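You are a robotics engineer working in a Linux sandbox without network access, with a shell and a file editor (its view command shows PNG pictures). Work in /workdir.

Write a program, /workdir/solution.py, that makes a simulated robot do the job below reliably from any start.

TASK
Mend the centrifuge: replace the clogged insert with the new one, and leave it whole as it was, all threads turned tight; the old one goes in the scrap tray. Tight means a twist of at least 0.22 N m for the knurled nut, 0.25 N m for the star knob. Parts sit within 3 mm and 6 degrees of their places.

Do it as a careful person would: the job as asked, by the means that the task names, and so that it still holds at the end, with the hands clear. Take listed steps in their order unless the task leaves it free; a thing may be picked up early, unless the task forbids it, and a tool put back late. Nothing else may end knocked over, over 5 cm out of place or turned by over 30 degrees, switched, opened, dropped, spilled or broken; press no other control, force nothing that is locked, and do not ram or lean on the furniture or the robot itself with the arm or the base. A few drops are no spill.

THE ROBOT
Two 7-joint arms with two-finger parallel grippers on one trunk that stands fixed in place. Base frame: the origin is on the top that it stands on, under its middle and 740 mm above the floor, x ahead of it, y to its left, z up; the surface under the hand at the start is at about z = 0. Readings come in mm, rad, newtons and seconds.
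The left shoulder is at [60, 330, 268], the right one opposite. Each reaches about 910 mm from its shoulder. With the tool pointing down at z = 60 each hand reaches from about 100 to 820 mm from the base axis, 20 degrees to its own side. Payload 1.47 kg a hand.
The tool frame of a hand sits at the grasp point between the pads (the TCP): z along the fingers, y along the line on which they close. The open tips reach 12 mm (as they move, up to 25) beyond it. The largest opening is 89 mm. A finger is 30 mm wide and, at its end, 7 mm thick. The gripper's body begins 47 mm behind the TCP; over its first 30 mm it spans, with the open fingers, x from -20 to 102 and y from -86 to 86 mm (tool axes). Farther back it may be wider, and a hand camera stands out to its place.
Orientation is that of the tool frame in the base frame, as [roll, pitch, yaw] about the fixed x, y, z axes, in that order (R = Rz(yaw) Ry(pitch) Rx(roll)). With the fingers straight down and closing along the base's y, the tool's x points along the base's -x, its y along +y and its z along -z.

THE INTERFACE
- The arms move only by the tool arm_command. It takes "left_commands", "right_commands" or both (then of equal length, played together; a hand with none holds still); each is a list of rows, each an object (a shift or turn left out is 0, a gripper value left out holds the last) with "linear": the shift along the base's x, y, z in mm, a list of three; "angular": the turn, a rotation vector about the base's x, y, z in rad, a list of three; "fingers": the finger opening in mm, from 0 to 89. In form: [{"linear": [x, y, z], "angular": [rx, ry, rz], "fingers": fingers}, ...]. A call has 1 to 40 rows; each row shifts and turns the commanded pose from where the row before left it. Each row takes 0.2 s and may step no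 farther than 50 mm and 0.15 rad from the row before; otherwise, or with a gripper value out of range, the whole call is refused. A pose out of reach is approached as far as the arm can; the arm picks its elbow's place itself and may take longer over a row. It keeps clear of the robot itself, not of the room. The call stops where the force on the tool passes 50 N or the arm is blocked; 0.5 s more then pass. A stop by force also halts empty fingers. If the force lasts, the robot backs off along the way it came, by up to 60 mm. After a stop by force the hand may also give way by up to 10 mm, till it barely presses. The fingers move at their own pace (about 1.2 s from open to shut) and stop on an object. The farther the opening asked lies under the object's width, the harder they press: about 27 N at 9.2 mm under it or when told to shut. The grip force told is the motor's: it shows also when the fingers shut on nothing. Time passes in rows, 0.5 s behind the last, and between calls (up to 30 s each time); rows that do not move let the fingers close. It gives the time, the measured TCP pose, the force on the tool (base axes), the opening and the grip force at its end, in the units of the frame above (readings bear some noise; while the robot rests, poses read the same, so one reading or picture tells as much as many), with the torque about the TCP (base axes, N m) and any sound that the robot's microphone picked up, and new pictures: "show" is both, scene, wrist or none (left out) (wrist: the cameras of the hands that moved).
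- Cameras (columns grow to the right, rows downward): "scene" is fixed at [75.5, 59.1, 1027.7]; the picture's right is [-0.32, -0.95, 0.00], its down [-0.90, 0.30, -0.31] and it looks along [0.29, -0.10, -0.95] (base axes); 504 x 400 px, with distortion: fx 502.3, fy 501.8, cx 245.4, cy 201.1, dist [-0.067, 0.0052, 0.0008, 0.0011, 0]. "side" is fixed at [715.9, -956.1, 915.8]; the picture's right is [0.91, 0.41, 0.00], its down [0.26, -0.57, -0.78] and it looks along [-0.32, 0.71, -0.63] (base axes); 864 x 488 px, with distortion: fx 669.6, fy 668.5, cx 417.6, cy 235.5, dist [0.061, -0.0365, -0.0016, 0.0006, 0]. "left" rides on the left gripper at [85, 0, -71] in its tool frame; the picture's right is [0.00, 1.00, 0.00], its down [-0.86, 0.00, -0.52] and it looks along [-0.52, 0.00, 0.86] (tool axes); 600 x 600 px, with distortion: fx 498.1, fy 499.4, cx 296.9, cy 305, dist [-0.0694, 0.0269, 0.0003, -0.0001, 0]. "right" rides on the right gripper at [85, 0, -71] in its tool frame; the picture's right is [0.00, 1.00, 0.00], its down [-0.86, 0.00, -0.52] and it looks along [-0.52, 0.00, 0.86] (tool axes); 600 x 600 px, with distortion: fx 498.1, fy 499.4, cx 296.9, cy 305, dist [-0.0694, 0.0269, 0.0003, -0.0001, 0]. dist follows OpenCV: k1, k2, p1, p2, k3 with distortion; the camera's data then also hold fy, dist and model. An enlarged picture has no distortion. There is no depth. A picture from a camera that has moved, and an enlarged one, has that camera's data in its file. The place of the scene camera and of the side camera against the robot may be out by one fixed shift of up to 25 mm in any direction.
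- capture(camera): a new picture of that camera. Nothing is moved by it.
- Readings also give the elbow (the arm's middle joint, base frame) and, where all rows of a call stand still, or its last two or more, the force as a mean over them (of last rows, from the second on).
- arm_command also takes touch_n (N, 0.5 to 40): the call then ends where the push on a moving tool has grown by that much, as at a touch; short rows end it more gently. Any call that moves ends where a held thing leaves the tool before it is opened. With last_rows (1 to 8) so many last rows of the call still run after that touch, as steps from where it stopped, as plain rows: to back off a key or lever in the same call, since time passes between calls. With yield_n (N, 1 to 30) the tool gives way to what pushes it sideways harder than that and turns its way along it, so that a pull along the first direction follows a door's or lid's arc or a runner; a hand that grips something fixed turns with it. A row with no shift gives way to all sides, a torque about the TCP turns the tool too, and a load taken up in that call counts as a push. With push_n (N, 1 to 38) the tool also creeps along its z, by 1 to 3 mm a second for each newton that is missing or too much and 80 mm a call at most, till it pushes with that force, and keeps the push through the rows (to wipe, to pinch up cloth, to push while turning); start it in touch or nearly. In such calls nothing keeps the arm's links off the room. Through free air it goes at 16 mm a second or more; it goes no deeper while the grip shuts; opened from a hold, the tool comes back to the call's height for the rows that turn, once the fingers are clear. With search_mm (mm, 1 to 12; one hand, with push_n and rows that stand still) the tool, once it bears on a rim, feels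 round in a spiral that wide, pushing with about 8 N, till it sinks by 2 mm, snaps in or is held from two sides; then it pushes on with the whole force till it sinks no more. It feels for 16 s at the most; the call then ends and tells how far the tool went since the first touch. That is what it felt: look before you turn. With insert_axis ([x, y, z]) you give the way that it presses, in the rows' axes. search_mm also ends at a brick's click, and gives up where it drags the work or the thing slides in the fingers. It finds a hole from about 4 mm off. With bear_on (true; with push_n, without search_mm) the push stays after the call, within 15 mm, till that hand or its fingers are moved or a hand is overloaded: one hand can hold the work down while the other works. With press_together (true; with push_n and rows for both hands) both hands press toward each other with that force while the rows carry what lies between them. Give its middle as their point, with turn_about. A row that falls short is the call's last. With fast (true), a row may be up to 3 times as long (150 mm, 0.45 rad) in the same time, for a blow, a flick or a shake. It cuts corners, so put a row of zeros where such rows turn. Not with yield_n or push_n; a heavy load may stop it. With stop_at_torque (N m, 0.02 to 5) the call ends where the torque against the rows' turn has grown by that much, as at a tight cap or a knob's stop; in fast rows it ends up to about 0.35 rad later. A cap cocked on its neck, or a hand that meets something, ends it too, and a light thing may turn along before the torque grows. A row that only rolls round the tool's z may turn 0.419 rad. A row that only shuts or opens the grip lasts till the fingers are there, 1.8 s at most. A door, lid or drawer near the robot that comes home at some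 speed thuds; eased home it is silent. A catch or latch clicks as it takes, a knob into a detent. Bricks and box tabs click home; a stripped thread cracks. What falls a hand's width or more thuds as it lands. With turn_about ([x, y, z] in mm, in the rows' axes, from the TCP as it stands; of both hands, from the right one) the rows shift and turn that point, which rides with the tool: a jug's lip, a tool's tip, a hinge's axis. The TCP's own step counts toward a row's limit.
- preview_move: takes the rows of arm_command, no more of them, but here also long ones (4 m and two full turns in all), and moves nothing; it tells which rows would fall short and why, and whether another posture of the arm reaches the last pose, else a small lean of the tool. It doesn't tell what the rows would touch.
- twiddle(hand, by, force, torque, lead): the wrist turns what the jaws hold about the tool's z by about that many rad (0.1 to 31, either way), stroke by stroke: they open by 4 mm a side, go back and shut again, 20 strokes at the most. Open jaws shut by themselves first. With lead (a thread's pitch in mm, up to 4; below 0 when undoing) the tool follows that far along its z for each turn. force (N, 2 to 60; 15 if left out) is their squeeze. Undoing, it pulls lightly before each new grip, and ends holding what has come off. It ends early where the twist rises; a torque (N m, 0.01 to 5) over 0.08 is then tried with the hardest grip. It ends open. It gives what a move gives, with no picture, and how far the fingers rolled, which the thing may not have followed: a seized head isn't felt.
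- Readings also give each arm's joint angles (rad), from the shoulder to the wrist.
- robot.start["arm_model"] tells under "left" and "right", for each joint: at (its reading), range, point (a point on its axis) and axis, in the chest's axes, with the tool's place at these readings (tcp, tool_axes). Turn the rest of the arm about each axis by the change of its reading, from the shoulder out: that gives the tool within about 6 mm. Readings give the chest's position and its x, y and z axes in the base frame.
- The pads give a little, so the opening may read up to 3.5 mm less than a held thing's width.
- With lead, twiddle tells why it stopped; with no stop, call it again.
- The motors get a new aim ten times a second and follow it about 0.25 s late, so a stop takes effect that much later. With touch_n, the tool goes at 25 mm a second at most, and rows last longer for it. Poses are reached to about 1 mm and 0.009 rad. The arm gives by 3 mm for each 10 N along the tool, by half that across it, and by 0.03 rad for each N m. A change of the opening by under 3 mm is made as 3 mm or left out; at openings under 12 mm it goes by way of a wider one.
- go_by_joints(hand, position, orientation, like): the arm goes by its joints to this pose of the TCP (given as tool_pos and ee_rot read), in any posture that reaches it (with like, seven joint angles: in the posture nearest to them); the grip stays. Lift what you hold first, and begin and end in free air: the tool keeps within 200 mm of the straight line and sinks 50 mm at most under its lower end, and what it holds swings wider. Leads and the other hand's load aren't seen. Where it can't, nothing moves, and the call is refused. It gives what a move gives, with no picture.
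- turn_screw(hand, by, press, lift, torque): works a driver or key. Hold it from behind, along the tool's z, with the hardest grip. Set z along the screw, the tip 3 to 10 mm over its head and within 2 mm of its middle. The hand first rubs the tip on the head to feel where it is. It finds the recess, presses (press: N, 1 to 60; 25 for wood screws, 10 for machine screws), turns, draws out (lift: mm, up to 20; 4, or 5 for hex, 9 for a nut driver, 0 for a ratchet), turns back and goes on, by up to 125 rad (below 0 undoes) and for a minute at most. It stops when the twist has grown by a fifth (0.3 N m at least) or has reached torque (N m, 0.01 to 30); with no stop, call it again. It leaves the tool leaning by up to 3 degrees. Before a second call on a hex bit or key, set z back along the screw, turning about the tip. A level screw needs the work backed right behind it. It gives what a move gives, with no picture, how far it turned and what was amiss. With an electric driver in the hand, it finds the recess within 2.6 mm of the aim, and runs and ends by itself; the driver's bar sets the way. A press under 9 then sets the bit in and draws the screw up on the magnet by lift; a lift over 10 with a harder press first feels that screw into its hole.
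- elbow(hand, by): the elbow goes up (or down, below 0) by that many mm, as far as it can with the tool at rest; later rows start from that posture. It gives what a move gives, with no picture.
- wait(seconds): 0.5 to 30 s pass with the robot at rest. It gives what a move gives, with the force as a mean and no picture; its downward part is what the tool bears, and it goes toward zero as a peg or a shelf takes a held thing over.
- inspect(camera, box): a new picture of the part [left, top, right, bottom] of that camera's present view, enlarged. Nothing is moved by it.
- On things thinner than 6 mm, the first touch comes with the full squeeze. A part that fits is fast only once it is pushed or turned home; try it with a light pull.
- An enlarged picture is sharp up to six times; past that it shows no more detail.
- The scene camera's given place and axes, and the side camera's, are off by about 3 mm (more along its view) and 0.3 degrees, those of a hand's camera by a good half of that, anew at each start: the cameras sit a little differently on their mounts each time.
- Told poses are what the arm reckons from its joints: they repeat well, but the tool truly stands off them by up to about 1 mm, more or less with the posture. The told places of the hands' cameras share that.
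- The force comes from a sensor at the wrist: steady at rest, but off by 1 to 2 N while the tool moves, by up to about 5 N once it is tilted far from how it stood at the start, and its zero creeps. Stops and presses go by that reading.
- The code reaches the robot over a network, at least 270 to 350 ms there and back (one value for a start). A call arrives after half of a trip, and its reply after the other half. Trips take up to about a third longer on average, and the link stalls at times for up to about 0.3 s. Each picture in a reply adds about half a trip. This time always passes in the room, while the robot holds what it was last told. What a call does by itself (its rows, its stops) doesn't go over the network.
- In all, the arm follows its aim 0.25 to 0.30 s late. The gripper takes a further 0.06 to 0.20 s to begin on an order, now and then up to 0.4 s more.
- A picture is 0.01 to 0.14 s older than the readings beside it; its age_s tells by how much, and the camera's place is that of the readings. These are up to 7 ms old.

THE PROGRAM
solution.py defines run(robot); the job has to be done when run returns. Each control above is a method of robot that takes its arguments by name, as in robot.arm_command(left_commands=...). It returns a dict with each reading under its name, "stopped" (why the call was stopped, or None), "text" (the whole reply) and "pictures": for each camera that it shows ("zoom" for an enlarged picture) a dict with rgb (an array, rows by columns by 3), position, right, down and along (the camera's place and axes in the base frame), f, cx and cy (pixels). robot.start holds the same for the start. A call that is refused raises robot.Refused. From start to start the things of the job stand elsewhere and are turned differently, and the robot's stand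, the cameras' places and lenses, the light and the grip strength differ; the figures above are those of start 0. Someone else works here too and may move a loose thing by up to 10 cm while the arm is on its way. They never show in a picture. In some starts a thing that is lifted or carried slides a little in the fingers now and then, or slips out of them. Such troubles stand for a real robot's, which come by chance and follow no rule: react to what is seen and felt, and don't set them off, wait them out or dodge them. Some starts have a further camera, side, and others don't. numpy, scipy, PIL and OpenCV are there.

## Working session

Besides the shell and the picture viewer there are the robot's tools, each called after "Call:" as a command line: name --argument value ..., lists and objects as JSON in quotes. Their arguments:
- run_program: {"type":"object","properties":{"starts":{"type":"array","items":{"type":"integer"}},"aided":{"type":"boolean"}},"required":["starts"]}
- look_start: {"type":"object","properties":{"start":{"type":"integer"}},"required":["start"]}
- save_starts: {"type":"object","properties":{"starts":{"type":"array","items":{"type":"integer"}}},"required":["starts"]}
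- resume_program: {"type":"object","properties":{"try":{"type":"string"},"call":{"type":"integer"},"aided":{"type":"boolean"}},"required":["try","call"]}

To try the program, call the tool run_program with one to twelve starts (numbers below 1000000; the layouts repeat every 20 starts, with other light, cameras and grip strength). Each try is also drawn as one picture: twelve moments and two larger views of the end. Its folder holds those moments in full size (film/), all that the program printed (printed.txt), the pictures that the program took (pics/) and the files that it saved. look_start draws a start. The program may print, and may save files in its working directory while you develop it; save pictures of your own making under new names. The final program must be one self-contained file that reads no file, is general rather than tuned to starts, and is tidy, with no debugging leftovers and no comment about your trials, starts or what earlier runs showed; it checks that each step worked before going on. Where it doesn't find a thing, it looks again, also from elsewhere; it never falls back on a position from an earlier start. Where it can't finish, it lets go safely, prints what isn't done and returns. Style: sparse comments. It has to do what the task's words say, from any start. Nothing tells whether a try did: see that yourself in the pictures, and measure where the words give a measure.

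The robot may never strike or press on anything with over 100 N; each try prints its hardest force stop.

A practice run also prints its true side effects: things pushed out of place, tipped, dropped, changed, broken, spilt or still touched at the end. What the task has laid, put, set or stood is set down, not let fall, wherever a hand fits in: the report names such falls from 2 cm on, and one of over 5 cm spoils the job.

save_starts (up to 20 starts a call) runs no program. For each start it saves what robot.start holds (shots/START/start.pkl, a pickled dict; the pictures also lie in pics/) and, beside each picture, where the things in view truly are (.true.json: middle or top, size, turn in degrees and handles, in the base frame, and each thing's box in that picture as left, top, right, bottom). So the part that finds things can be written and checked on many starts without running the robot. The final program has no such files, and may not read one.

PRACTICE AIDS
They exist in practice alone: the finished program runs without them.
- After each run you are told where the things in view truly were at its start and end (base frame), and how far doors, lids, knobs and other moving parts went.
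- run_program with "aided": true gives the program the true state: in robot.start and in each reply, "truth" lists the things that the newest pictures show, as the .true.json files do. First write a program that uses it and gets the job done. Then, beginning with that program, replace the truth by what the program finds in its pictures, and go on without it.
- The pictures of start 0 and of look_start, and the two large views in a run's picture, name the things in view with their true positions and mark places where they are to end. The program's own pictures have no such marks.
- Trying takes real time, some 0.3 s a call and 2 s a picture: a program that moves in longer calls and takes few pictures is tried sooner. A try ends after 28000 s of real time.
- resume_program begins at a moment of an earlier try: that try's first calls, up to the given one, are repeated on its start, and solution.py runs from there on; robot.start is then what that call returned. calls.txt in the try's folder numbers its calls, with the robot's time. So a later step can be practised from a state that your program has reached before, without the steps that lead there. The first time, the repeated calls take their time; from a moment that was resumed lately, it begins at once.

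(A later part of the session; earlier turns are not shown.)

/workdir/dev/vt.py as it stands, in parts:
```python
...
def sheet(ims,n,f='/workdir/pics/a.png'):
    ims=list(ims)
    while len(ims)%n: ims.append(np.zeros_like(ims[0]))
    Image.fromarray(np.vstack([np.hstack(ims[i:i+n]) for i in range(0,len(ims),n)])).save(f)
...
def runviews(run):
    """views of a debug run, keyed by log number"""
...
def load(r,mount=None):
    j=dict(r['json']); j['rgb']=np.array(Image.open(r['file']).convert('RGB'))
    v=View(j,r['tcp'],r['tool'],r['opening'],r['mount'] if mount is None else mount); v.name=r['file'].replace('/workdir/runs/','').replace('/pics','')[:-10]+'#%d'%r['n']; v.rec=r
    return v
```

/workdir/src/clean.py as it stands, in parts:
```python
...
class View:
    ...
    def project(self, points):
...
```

View /workdir/pics/a.png

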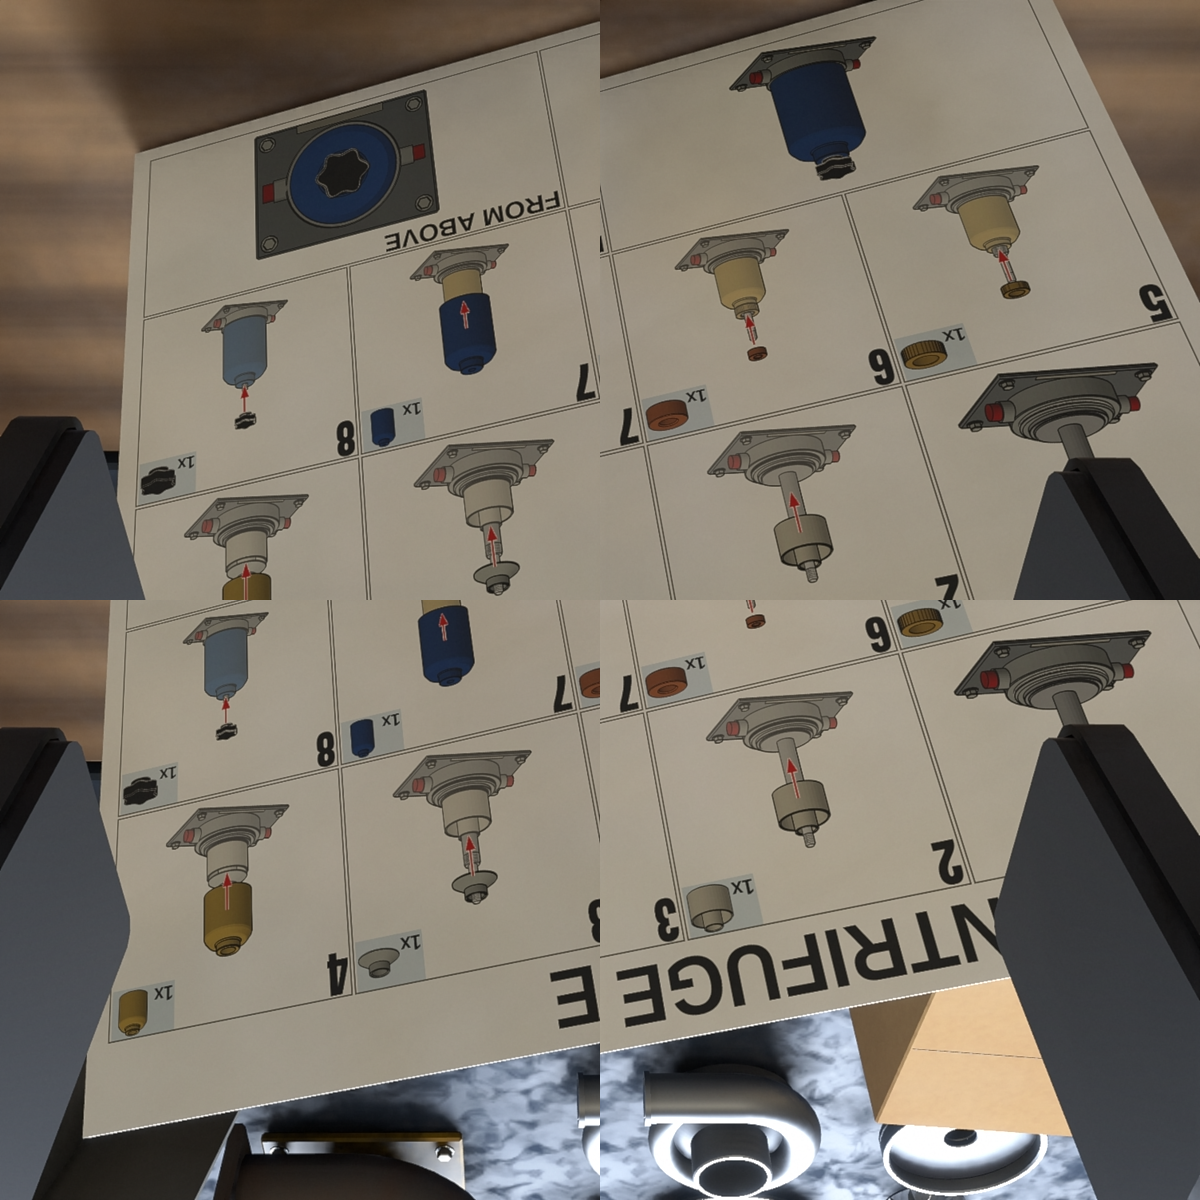

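```bash
cd /workdir; for r in 014_start1 014_start3 015_start0 015_start1 015_start2 015_start3; do echo $r; grep PROBE runs/$r/log.txt | cut -d' ' -f4- | cut -c1-110; done; grep -A14 "> screw_down star" runs/013_start0/log.txt | cut -c1-150 | head -5;  grep -c "roll<screw_down" runs/013_start0/log.txt; grep "roll<screw_down" runs/013_start0/log.txt | grep -v " <" | cut -c1-190 | tail -22
```

```text
014_start1
open wrist -20.7 yaw -90.0 [0.0, 0.01, 0.0] [-0.01, 0.0] w 72.2
closed wrist -20.7 yaw -90.0 [-0.02, -0.05, -0.06] [0.0, -0.06] w 42.5
undo wrist -18.9 yaw -88.0 [-0.04, -0.06, -0.05] [-0.04, -0.03] w 42.5
undo wrist -17.0 yaw -86.0 [-0.06, -0.05, -0.03] [-0.04, -0.04] w 42.5
undo wrist -14.7 yaw -84.0 [-0.03, -0.04, -0.05] [-0.01, -0.03] w 42.5
undo wrist -12.9 yaw -82.0 [-0.02, -0.02, 0.0] [0.02, -0.01] w 42.5
undo wrist -10.7 yaw -80.0 [-0.01, -0.03, -0.02] [-0.02, -0.03] w 42.5
undo wrist -8.8 yaw -78.0 [-0.01, -0.03, -0.03] [-0.02, -0.01] w 42.5
undo wrist -6.8 yaw -76.0 [-0.03, -0.03, -0.03] [-0.02, -0.04] w 42.5
undo wrist -5.0 yaw -74.0 [-0.04, -0.01, -0.03] [-0.01, -0.02] w 42.5
undone wrist 24.7 yaw -44.0 [-0.02, -0.02, -0.03] [0.01, -0.01] w 42.5
back wrist -2.9 yaw -72.0 [0.0, 0.0, 0.02] [0.0, 0.01] w 42.5
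tight wrist -4.7 yaw -74.0 [0.02, 0.02, 0.01] [0.02, 0.01] w 42.5
tight wrist -6.9 yaw -76.0 [0.03, 0.04, 0.02] [0.03, 0.03] w 42.5
tight wrist -8.9 yaw -78.0 [0.04, 0.03, 0.02] [0.02, 0.01] w 42.5
tight wrist -10.9 yaw -80.0 [0.03, 0.03, 0.04] [0.02, 0.03] w 42.5
tight wrist -13.2 yaw -82.0 [0.01, 0.0, 0.02] [0.01, 0.01] w 42.5
tight wrist -14.7 yaw -84.0 [0.04, 0.03, 0.06] [0.04, 0.05] w 42.5
tight wrist -16.8 yaw -86.0 [0.05, 0.08, 0.06] [0.06, 0.03] w 42.5
tight wrist -18.8 yaw -88.0 [0.09, 0.07, 0.06] [0.07, 0.07] w 42.5
tight wrist -21.0 yaw -90.0 [0.11, 0.08, 0.06] [0.04, 0.04] w 42.5
tight wrist -23.0 yaw -92.0 [0.16, 0.12, 0.03] [0.13, 0.09] w 42.5
tight wrist -25.0 yaw -94.0 [0.08, 0.19, 0.07] [0.12, 0.04] w 42.5
tight wrist -26.8 yaw -96.0 [-0.1, 0.15, -0.12] [0.01, -0.03] w 42.5
tight wrist -28.9 yaw -98.0 [0.11, 0.01, -0.01] [0.19, 0.19] w 42.5
tight wrist -30.6 yaw -99.0 [0.34, 0.08, 0.32] [0.04, 0.2] w 42.5
tight wrist -32.4 yaw -101.0 [0.4, -0.01, 0.07] [0.24, 0.32] w 42.5
tight wrist -34.3 yaw -103.0 [0.26, 0.2, 0.48] [-0.01, -0.02] w 42.9
released wrist -34.3 yaw -103.0 [0.0, 0.0, 0.0] [0.0, 0.0] w 71.8
loose wrist 24.8 yaw -44.0 [0.0, -0.01, -0.01] [0.01, -0.01] w 42.5
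twiddle ['fingers rolled: 0.698', 'strokes: 2', 'stopped: the twist at the wrist rose to the torque asked for'
twiddled wrist 10.4 yaw -101.0 [0.01, 0.0, 0.01] [0.01, 0.01] w 64.0
twiddle ['fingers rolled: 0.0', 'strokes: 2', 'stopped: the twist at the wrist rose to the torque asked for'] 
twiddled wrist 13.2 yaw -109.0 [0.0, 0.01, 0.01] [0.01, 0.01] w 71.0
open wrist -3.2 yaw -90.0 [0.01, 0.01, 0.01] [0.01, 0.01] w 60.1
closed wrist -3.2 yaw -90.0 [0.05, -0.02, -0.01] [-0.03, -0.03] w 36.7
undo wrist -1.1 yaw -90.0 [-0.06, 0.01, 0.07] [0.02, 0.03] w 36.7
undo wrist 0.5 yaw -90.0 [0.0, -0.05, -0.01] [-0.06, 0.02] w 36.7
undo wrist 2.5 yaw -88.0 [-0.05, 0.01, -0.02] [-0.03, 0.01] w 36.3
undo wrist 4.6 yaw -86.0 [-0.02, -0.02, -0.02] [0.01, 0.06] w 36.3
undo wrist 6.6 yaw -84.0 [0.0, 0.05, 0.04] [0.04, 0.02] w 36.3
undo wrist 8.7 yaw -82.0 [0.02, 0.02, 0.07] [0.03, -0.01] w 36.3
undo wrist 10.5 yaw -81.0 [0.04, 0.04, -0.01] [0.03, -0.03] w 36.3
undo wrist 12.6 yaw -79.0 [-0.02, 0.05, 0.04] [0.05, 0.02] w 36.3
undone wrist 42.0 yaw -49.0 [0.03, -0.01, -0.03] [-0.01, 0.04] w 36.3
back wrist 14.8 yaw -76.0 [-0.03, 0.02, -0.01] [-0.03, 0.01] w 36.3
tight wrist 12.6 yaw -79.0 [-0.03, -0.01, 0.0] [0.03, 0.04] w 36.3
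tight wrist 10.5 yaw -81.0 [-0.03, 0.02, -0.03] [0.04, -0.01] w 36.3
tight wrist 8.7 yaw -83.0 [-0.03, 0.02, 0.01] [0.01, -0.02] w 36.3
tight wrist 6.7 yaw -85.0 [0.09, 0.07, 0.06] [0.02, 0.02] w 36.3
tight wrist 4.8 yaw -87.0 [0.04, 0.04, 0.05] [0.08, 0.09] w 36.3
tight wrist 2.9 yaw -89.0 [0.14, 0.1, 0.04] [0.06, 0.05] w 36.3
tight wrist 1.0 yaw -91.0 [0.14, -0.01, 0.01] [0.06, 0.06] w 36.3
tight wrist -1.1 yaw -93.0 [0.06, 0.28, -0.09] [0.24, 0.11] w 36.3
tight wrist -2.9 yaw -95.0 [0.04, 0.11, -0.05] [-0.05, -0.09] w 36.3
tight wrist -4.8 yaw -96.0 [0.19, 0.3, 0.2] [0.24, -0.05] w 36.3
tight wrist -6.6 yaw -97.0 [0.08, 0.32, 0.22] [0.27, 0.32] w 36.7
tight wrist -8.3 yaw -98.0 [0.1, -0.02, 0.27] [0.34, 0.1] w 36.7
tight wrist -10.8 yaw -98.0 [0.39, 0.27, 0.24] [0.04, 0.21] w 36.7
tight wrist -12.4 yaw -99.0 [0.31, -0.03, -0.06] [0.0, 0.04] w 36.7
tight wrist -14.7 yaw -99.0 [0.03, 0.18, 0.05] [0.1, 0.21] w 37.1
tight wrist -16.8 yaw -99.0 [0.06, 0.19, 0.17] [-0.09, 0.21] w 37.1
tight wrist -18.7 yaw -99.0 [-0.09, 0.04, 0.19] [-0.17, -0.15] w 37.1
tight wrist -21.2 yaw -99.0 [0.13, 0.14, -0.11] [-0.05, 0.09] w 37.1
tight wrist -22.8 yaw -99.0 [-0.06, 0.12, -0.22] [0.07, 0.04] w 36.7
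tight wrist -25.0 yaw -99.0 [-0.22, 0.02, -0.03] [-0.09, 0.0] w 36.7
tight wrist -26.8 yaw -98.0 [-0.18, 0.08, -0.18] [0.06, 0.07] w 36.3
tight wrist -28.8 yaw -98.0 [0.17, -0.13, -0.1] [0.03, -0.03] w 36.3
tight wrist -30.7 yaw -99.0 [0.32, 0.02, -0.06] [0.25, -0.07] w 36.7
tight wrist -32.3 yaw -99.0 [0.11, 0.32, 0.32] [0.25, 0.02] w 36.7
tight wrist -34.1 yaw -100.0 [0.16, 0.29, 0.29] [0.1, 0.24] w 36.7
tight wrist -36.4 yaw -100.0 [0.16, 0.25, -0.01] [-0.07, 0.27] w 37.1
released wrist -36.3 yaw -100.0 [0.02, 0.02, 0.02] [0.02, 0.02] w 60.1
loose wrist 22.5 yaw -50.0 [0.0, 0.03, 0.04] [0.01, -0.02] w 36.7
twiddle ['chest axes: [[1.0, 0.0, 0.0], [0.0, 1.0, 0.0], [0.0, 0.0, 1.0]]', 'fingers rolled: 3.002', 'strokes:
twiddled wrist -119.1 yaw -101.0 [0.01, 0.01, 0.02] [0.02, 0.02] w 55.0
twiddle ['fingers rolled: 0.0', 'strokes: 2', 'stopped: the twist at the wrist rose to the torque asked for'] 
twiddled wrist -121.6 yaw -101.0 [0.02, 0.02, 0.02] [0.02, 0.02] w 55.0
014_start3
open wrist 20.0 yaw -90.0 [0.0, 0.0, -0.01] [0.0, 0.0] w 72.1
closed wrist 20.0 yaw -90.0 [-0.03, 0.02, 0.02] [0.04, 0.06] w 42.8
undo wrist 22.1 yaw -88.0 [-0.07, -0.06, -0.02] [-0.02, 0.01] w 42.8
undo wrist 24.2 yaw -86.0 [-0.04, -0.04, -0.05] [-0.06, -0.05] w 42.8
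undo wrist 26.3 yaw -84.0 [-0.02, -0.02, 0.02] [0.01, 0.01] w 42.8
undo wrist 28.4 yaw -82.0 [-0.02, -0.01, 0.04] [0.04, 0.03] w 42.3
undo wrist 30.3 yaw -81.0 [0.03, -0.01, 0.0] [-0.02, 0.01] w 42.3
undo wrist 32.2 yaw -78.0 [-0.01, -0.02, 0.02] [-0.02, 0.02] w 42.3
undo wrist 34.1 yaw -76.0 [0.01, 0.0, -0.02] [0.0, 0.02] w 42.3
undo wrist 36.3 yaw -74.0 [0.02, -0.01, 0.0] [-0.02, -0.01] w 42.3
undone wrist 65.9 yaw -45.0 [-0.04, -0.02, 0.0] [-0.03, -0.01] w 42.3
back wrist 38.5 yaw -72.0 [0.01, 0.01, 0.01] [0.01, 0.01] w 42.3
tight wrist 36.2 yaw -74.0 [0.04, 0.02, 0.01] [0.02, 0.03] w 42.3
tight wrist 34.2 yaw -76.0 [0.02, 0.0, 0.04] [0.03, 0.03] w 42.3
tight wrist 32.4 yaw -78.0 [0.0, 0.05, 0.0] [0.03, -0.01] w 42.3
tight wrist 30.2 yaw -80.0 [0.02, -0.04, -0.02] [-0.01, -0.01] w 42.3
tight wrist 28.2 yaw -82.0 [0.02, 0.03, -0.04] [-0.02, 0.0] w 42.3
tight wrist 26.2 yaw -84.0 [0.03, 0.05, 0.03] [0.04, 0.05] w 42.3
tight wrist 24.4 yaw -86.0 [0.05, 0.03, 0.07] [0.01, 0.01] w 42.3
tight wrist 22.4 yaw -88.0 [0.03, 0.07, 0.01] [0.02, 0.02] w 42.3
tight wrist 20.4 yaw -90.0 [0.02, 0.06, 0.1] [0.04, 0.03] w 42.3
tight wrist 18.5 yaw -92.0 [0.02, 0.15, 0.08] [0.08, 0.13] w 42.3
tight wrist 16.1 yaw -94.0 [0.31, -0.18, 0.07] [0.28, -0.14] w 42.3
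tight wrist 14.2 yaw -96.0 [-0.18, -0.03, 0.12] [-0.17, 0.07] w 42.3
tight wrist 12.3 yaw -98.0 [0.02, 0.14, -0.25] [0.36, -0.11] w 42.3
tight wrist 10.4 yaw -100.0 [0.29, 0.41, -0.01] [0.4, -0.1] w 42.3
tight wrist 8.4 yaw -102.0 [0.01, -0.28, 0.31] [0.36, -0.08] w 42.3
tight wrist 6.5 yaw -104.0 [-0.24, 0.54, -0.19] [-0.27, 0.44] w 42.3
released wrist 5.9 yaw -104.0 [-0.01, -0.01, -0.01] [0.0, -0.01] w 71.6
loose wrist 66.1 yaw -44.0 [0.01, -0.01, 0.0] [-0.01, 0.0] w 42.3
twiddle ['fingers rolled: 0.716', 'strokes: 2', 'stopped: the twist at the wrist rose to the torque asked for'
twiddled wrist 53.0 yaw -101.0 [0.0, 0.0, 0.0] [0.0, 0.0] w 63.6
twiddle ['fingers rolled: 0.0', 'strokes: 2', 'stopped: the twist at the wrist rose to the torque asked for'] 
twiddled wrist 53.7 yaw -106.0 [-0.01, -0.01, -0.01] [-0.01, -0.01] w 70.4
open wrist -2.2 yaw -90.0 [-0.01, 0.0, -0.01] [-0.01, 0.0] w 59.7
closed wrist -2.2 yaw -90.0 [0.0, 0.02, -0.01] [-0.04, -0.05] w 37.2
undo wrist -0.2 yaw -88.0 [-0.07, -0.06, -0.05] [-0.03, -0.06] w 37.2
undo wrist 1.7 yaw -86.0 [-0.02, -0.04, -0.04] [0.0, -0.04] w 37.2
undo wrist 3.6 yaw -84.0 [0.0, 0.02, -0.03] [-0.01, 0.01] w 37.2
undo wrist 5.6 yaw -82.0 [-0.05, -0.01, -0.01] [-0.01, -0.02] w 37.2
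undo wrist 7.6 yaw -80.0 [0.0, -0.02, 0.01] [0.0, -0.03] w 37.2
undo wrist 9.4 yaw -78.0 [0.03, 0.0, -0.03] [0.02, 0.03] w 37.2
undo wrist 11.7 yaw -76.0 [0.01, 0.03, -0.03] [-0.03, 0.01] w 37.2
undo wrist 13.4 yaw -74.0 [-0.03, -0.05, -0.02] [-0.03, 0.02] w 37.2
undone wrist 43.4 yaw -44.0 [0.03, 0.03, 0.0] [0.03, -0.02] w 37.2
back wrist 15.7 yaw -72.0 [0.0, -0.02, -0.02] [0.03, 0.03] w 37.2
tight wrist 13.7 yaw -74.0 [0.02, -0.03, -0.01] [0.01, 0.04] w 37.2
tight wrist 11.7 yaw -76.0 [0.0, 0.02, 0.03] [0.01, 0.02] w 37.2
tight wrist 9.9 yaw -78.0 [-0.04, 0.02, -0.01] [-0.04, -0.05] w 37.2
tight wrist 7.7 yaw -80.0 [-0.04, -0.02, -0.04] [0.02, 0.02] w 37.2
tight wrist 5.9 yaw -82.0 [-0.01, -0.03, 0.03] [-0.03, 0.03] w 37.2
tight wrist 3.8 yaw -84.0 [0.02, 0.04, 0.04] [0.05, 0.05] w 37.2
tight wrist 1.9 yaw -86.0 [0.03, 0.05, 0.0] [0.01, 0.01] w 37.2
tight wrist -0.1 yaw -88.0 [0.09, 0.09, 0.08] [0.03, 0.07] w 37.2
tight wrist -2.1 yaw -90.0 [0.01, 0.03, 0.01] [0.01, 0.01] w 37.2
tight wrist -4.1 yaw -92.0 [0.1, 0.11, -0.05] [0.05, 0.06] w 37.2
tight wrist -6.0 yaw -94.0 [-0.11, 0.05, -0.11] [0.08, -0.14] w 37.2
tight wrist -8.0 yaw -94.0 [0.26, -0.2, 0.14] [-0.12, -0.21] w 37.2
tight wrist -10.1 yaw -94.0 [-0.13, 0.15, 0.16] [0.14, -0.21] w 37.2
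tight wrist -12.2 yaw -94.0 [0.18, 0.03, -0.14] [-0.24, 0.12] w 36.7
tight wrist -14.2 yaw -93.0 [0.06, -0.12, -0.04] [-0.18, -0.12] w 36.7
tight wrist -16.3 yaw -93.0 [0.02, 0.01, -0.21] [-0.06, 0.12] w 36.7
tight wrist -18.0 yaw -93.0 [-0.02, 0.23, -0.04] [-0.15, 0.02] w 36.4
tight wrist -19.9 yaw -94.0 [0.02, 0.05, 0.22] [-0.04, -0.12] w 36.4
tight wrist -21.7 yaw -96.0 [0.33, 0.02, 0.23] [0.08, -0.1] w 36.4
tight wrist -23.8 yaw -97.0 [0.25, 0.06, 0.3] [0.03, -0.07] w 36.4
tight wrist -25.8 yaw -98.0 [0.25, 0.32, 0.32] [-0.02, -0.01] w 36.7
tight wrist -27.6 yaw -98.0 [0.32, 0.27, -0.01] [0.05, -0.03] w 36.7
tight wrist -30.0 yaw -98.0 [0.14, 0.28, -0.11] [-0.01, 0.19] w 36.7
tight wrist -31.8 yaw -98.0 [0.15, -0.1, 0.2] [-0.12, 0.25] w 37.2
tight wrist -33.8 yaw -99.0 [-0.1, -0.02, 0.09] [0.19, 0.05] w 37.2
tight wrist -35.9 yaw -99.0 [-0.01, 0.15, -0.17] [-0.05, 0.1] w 37.2
released wrist -35.9 yaw -99.0 [0.01, 0.0, 0.01] [0.0, 0.0] w 60.4
loose wrist 24.5 yaw -52.0 [0.03, 0.01, 0.02] [-0.01, 0.0] w 36.4
twiddle ['fingers rolled: 0.716', 'strokes: 2', 'stopped: the twist at the wrist rose to the torque asked for'
twiddled wrist 19.2 yaw -98.0 [0.01, 0.01, 0.01] [0.01, 0.01] w 54.7
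twiddle ['fingers rolled: 2.967', 'strokes: 4', 'stopped: the twist at the wrist rose to the torque asked for'
twiddled wrist -29.7 yaw -101.0 [0.0, 0.0, 0.0] [0.0, 0.0] w 54.7
015_start0
knob T 0.15 turned -28.6 wrist 45.5 Tz -0.12 w 42.4 stopped in r  yaw -89.0
knob T 0.25 turned -34.7 wrist 40.0 Tz -0.16 w 42.4 stopped in r  yaw -95.0
knob T 0.35 turned -37.2 wrist 37.8 Tz -0.37 w 42.4 stopped in r  yaw -97.0
knob T 0.5 turned -40.9 wrist 33.9 Tz 0.22 w 42.4 stopped in r  yaw -101.0
knob turned 42 wrist 34.3 Tz 0.58 w 42.4   yaw -102.0
knob turned 48 wrist 29.0 Tz 0.84 w 42.8   yaw -107.0
knob turned 54 wrist 23.7 Tz 0.63 w 42.8   yaw -112.0
knob turned 60 wrist 18.7 Tz 1.3 w 42.8   yaw -117.0
knob turned 70 wrist 7.5 Tz 0.4 w 46.0   yaw -119.0
knob turned 85 wrist -6.9 Tz 0.58 w 48.8   yaw -118.0
knob turned 110 wrist -32.7 Tz 0.01 w 45.6   yaw -118.0
015_start1
knob T 0.15 turned -28.1 wrist 40.2 Tz -0.06 w 42.5 stopped in r  yaw -88.0
knob T 0.25 turned -32.3 wrist 35.6 Tz -0.19 w 42.5 stopped in r  yaw -93.0
knob T 0.35 turned -36.2 wrist 32.3 Tz -0.26 w 42.5 stopped in r  yaw -96.0
knob T 0.5 turned -41.5 wrist 27.0 Tz -0.05 w 42.5 stopped in r  yaw -101.0
knob turned 42 wrist 27.2 Tz 0.45 w 42.5   yaw -101.0
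knob turned 48 wrist 22.0 Tz 0.69 w 42.5   yaw -106.0
knob turned 54 wrist 16.2 Tz 0.84 w 42.9   yaw -112.0
knob turned 60 wrist 10.5 Tz 0.93 w 42.9   yaw -117.0
knob turned 70 wrist -0.0 Tz 1.05 w 45.6   yaw -119.0
knob turned 85 wrist -16.2 Tz 0.32 w 48.8   yaw -119.0
knob turned 110 wrist -41.4 Tz 0.0 w 46.0   yaw -119.0
015_start2
 nut T 0.15 turned -26.1 wrist 22.5 Tz -0.1 w 36.8 stopped in r  yaw -87.0
 nut T 0.22 turned -29.9 wrist 16.2 Tz -0.07 w 36.3 stopped in r  yaw -90.0
 nut T 0.28 turned -36.6 wrist 12.2 Tz 0.1 w 36.3 stopped in r  yaw -93.0
 nut T 0.35 turned -42.1 wrist 9.8 Tz -0.07 w 36.3 stopped in r  yaw -95.0
 nut slip pace 2 wrist -26.6 Tz 0.01 w 60.5   yaw -99.0
 nut slip pace 4 wrist -52.8 Tz 0.0 w 60.5   yaw -99.0
 nut slip pace 10 wrist -70.7 Tz 0.01 w 60.1   yaw -99.0
 nut slip pace 20 wrist -99.9 Tz 0.0 w 60.1   yaw -104.0
015_start3
 nut T 0.15 turned -28.2 wrist 21.8 Tz -0.04 w 37.2 stopped in r  yaw -88.0
 nut T 0.22 turned -30.9 wrist 17.2 Tz -0.03 w 37.2 stopped in r  yaw -91.0
 nut T 0.28 turned -32.8 wrist 17.2 Tz -0.07 w 37.2 stopped in r  yaw -94.0
 nut T 0.35 turned -29.1 wrist 25.0 Tz -0.04 w 36.4 stopped in r  yaw -94.0
 nut slip pace 2 wrist -27.3 Tz 0.0 w 60.0   yaw -98.0
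 nut slip pace 4 wrist -53.8 Tz 0.0 w 60.0   yaw -98.0
 nut slip pace 10 wrist -72.2 Tz 0.0 w 60.0   yaw -99.0
 nut slip pace 20 wrist -100.9 Tz 0.0 w 60.0   yaw -102.0
954 #438 > screw_down star knob
955 #439   r send<fingers<release 1 [369.6, -49.9, 204.3] q7 115 F [-0.6, 0.0, 0.2] Tz -0.02 w 71.6 0.1  
958 #440   r send<roll<screw_down 11 [369.5, -50.2, 203.9] q7 -122 F [-0.7, -0.3, 0.2] Tz -0.02 w 71.6 0.0  
960 #441   r send<follow<go 2 [369.5, -49.3, 205.3] q7 -121 F [-0.6, 0.0, -0.1] Tz -0.02 w 71.6 0.0  
962 #442   r send<fingers<close_on 1 [369.3, -49.6, 205.2] q7 -121 F [-0.7, -0.1, 0.2] Tz -0.02 w 42.4 26.0  
38
958 #440   r send<roll<screw_down 11 [369.5, -50.2, 203.9] q7 -122 F [-0.7, -0.3, 0.2] Tz -0.02 w 71.6 0.0  
966 #443   r send<roll<screw_down 11 [370.0, -50.2, 204.3] q7 116 F [2.2, -0.7, -0.1] Tz 0.01 w 42.4 26.4  
970 #445   r send<roll<screw_down 11 [370.2, -49.7, 204.1] q7 -122 F [-0.4, 0.1, 0.2] Tz -0.02 w 71.6 0.1  
976 #447   r send<roll<screw_down 11 [370.1, -49.4, 202.9] q7 116 F [-0.5, 0.3, 0.0] Tz 0.02 w 42.4 26.1  
981 #449   r send<roll<screw_down 11 [370.3, -50.1, 202.4] q7 -122 F [-0.6, 0.0, 0.3] Tz -0.02 w 71.6 0.0  
989 #453   r send<roll<screw_down 11 [370.1, -49.6, 201.6] q7 116 F [-0.8, 0.7, 0.1] Tz -0.01 w 42.4 26.6  
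994 #455   r send<roll<screw_down 11 [370.1, -50.3, 201.4] q7 -122 F [-0.5, 0.1, 0.1] Tz -0.02 w 71.6 0.0  
1001 #458   r send<roll<screw_down 11 [370.3, -49.8, 201.6] q7 116 F [-0.5, 0.5, 0.8] Tz 0.02 w 42.4 26.1  
1006 #460   r send<roll<screw_down 11 [370.1, -49.6, 201.1] q7 -122 F [-0.6, -0.1, 0.4] Tz -0.03 w 71.6 0.0  
1012 #462   r send<roll<screw_down 11 [370.2, -50.0, 200.1] q7 116 F [-1.0, -3.2, 1.3] Tz 0.02 w 42.4 26.4  
1016 #464   r send<roll<screw_down 11 [370.5, -49.7, 200.2] q7 -121 F [-0.7, -0.4, 0.4] Tz -0.02 w 71.6 0.1  
1025 #468   r send<roll<screw_down 11 [369.9, -49.8, 199.7] q7 116 F [-0.6, 0.0, 0.0] Tz 0.02 w 42.4 26.3  
1029 #470   r send<roll<screw_down 11 [369.7, -50.0, 199.5] q7 -121 F [-0.5, 0.2, 0.1] Tz -0.01 w 71.6 0.1  
1043 #473   r send<roll<screw_down 40 [370.0, -49.8, 198.0] q7 35 F [0.5, 0.8, 0.0] Tz -0.02 w 42.4 26.7  
1050 #474   r send<roll<screw_down 21 [370.1, -49.9, 197.6] q7 116 F [0.8, 0.9, -2.4] Tz -0.01 w 42.4 26.4  
1055 #476   r send<roll<screw_down 11 [369.9, -49.3, 198.3] q7 -122 F [-0.2, -0.1, 0.0] Tz -0.03 w 71.6 0.1  
1070 #480   r send<roll<screw_down 40 [370.4, -49.5, 196.8] q7 37 F [1.4, -2.6, -0.2] Tz -0.02 w 42.4 26.5  
1075 #481   r send<roll<screw_down 20 [370.1, -50.0, 196.5] q7 116 F [1.7, -2.7, 0.0] Tz 0.02 w 42.4 26.5  
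1080 #483   r send<roll<screw_down 11 [369.3, -48.9, 197.5] q7 -122 F [-0.9, -0.5, -0.2] Tz -0.02 w 71.6 0.0  
1086 #486   r send<roll<screw_down 40 [370.4, -50.0, 197.3] q7 -103 F [-0.9, -0.1, 0.0] Tz -0.03 w 42.4 27.1 stopped in row 7 (right hand): the torque grew by the amount asked; the commanded
1099 #496   r send<roll<screw_down 40 [370.4, -50.0, 197.3] q7 -95 F [-0.9, -0.2, 0.3] Tz -0.11 w 42.4 26.2 stopped in row 2 (right hand): the torque grew by the amount asked; the commanded 
1109 #504   r send<roll<screw_down 40 [370.4, -50.0, 197.0] q7 -89 F [2.4, 2.5, -0.3] Tz -0.45 w 42.4 26.5 stopped in row 2 (right hand): the torque grew by the amount asked; the commanded p
```

```bash
cd /workdir; for r in runs/013_start*; do echo -n "$r "; grep "close_on" $r/log.txt | awk '{print $(NF)}' | sort -n | awk '{a[NR]=$1} END{print a[1],a[int(NR/2)],a[NR]}'; done
cat > dev/t10.py <<'E'
from vt import *
d,V=runviews('013_start4'); ax=d['axis']
ims=[]
for n in (357,):
    v=load(V[n])
    for z in (6,):
        g=np.stack(np.meshgrid(np.arange(-110,110,0.3),np.arange(-110,110,0.3),indexing='ij'),-1)
        P=np.dstack([g+ax[:2],np.full(g.shape[:2],z)])
        im=cv2.remap(v.rgb,np.float32(v.project(P)),None,cv2.INTER_CUBIC); im=np.uint8(255*(im/255)**0.6)
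        for k in range(-100,101,20):
            p=int((k+110)/0.3); im[p,::8]=(0,255,0); im[::8,p]=(0,255,0)
        ims.append(im)
    print(v.eye-ax)
sheet(ims,1)
E
cd dev; python3 t10.py
```

```text
runs/013_start0 25.5 26.6 27.6
runs/013_start1 26.7 27.5 28.5
runs/013_start10 26.4 27.5 28.2
runs/013_start2 24.8 25.6 26.6
runs/013_start3 26.7 27.5 28.4
runs/013_start4 N'] 27.6 28.2
runs/013_start5 26.9 27.6 28.5
runs/013_start6 26.6 27.5 28.5
[  7.8236865  -99.48613944 521.76413779]
```

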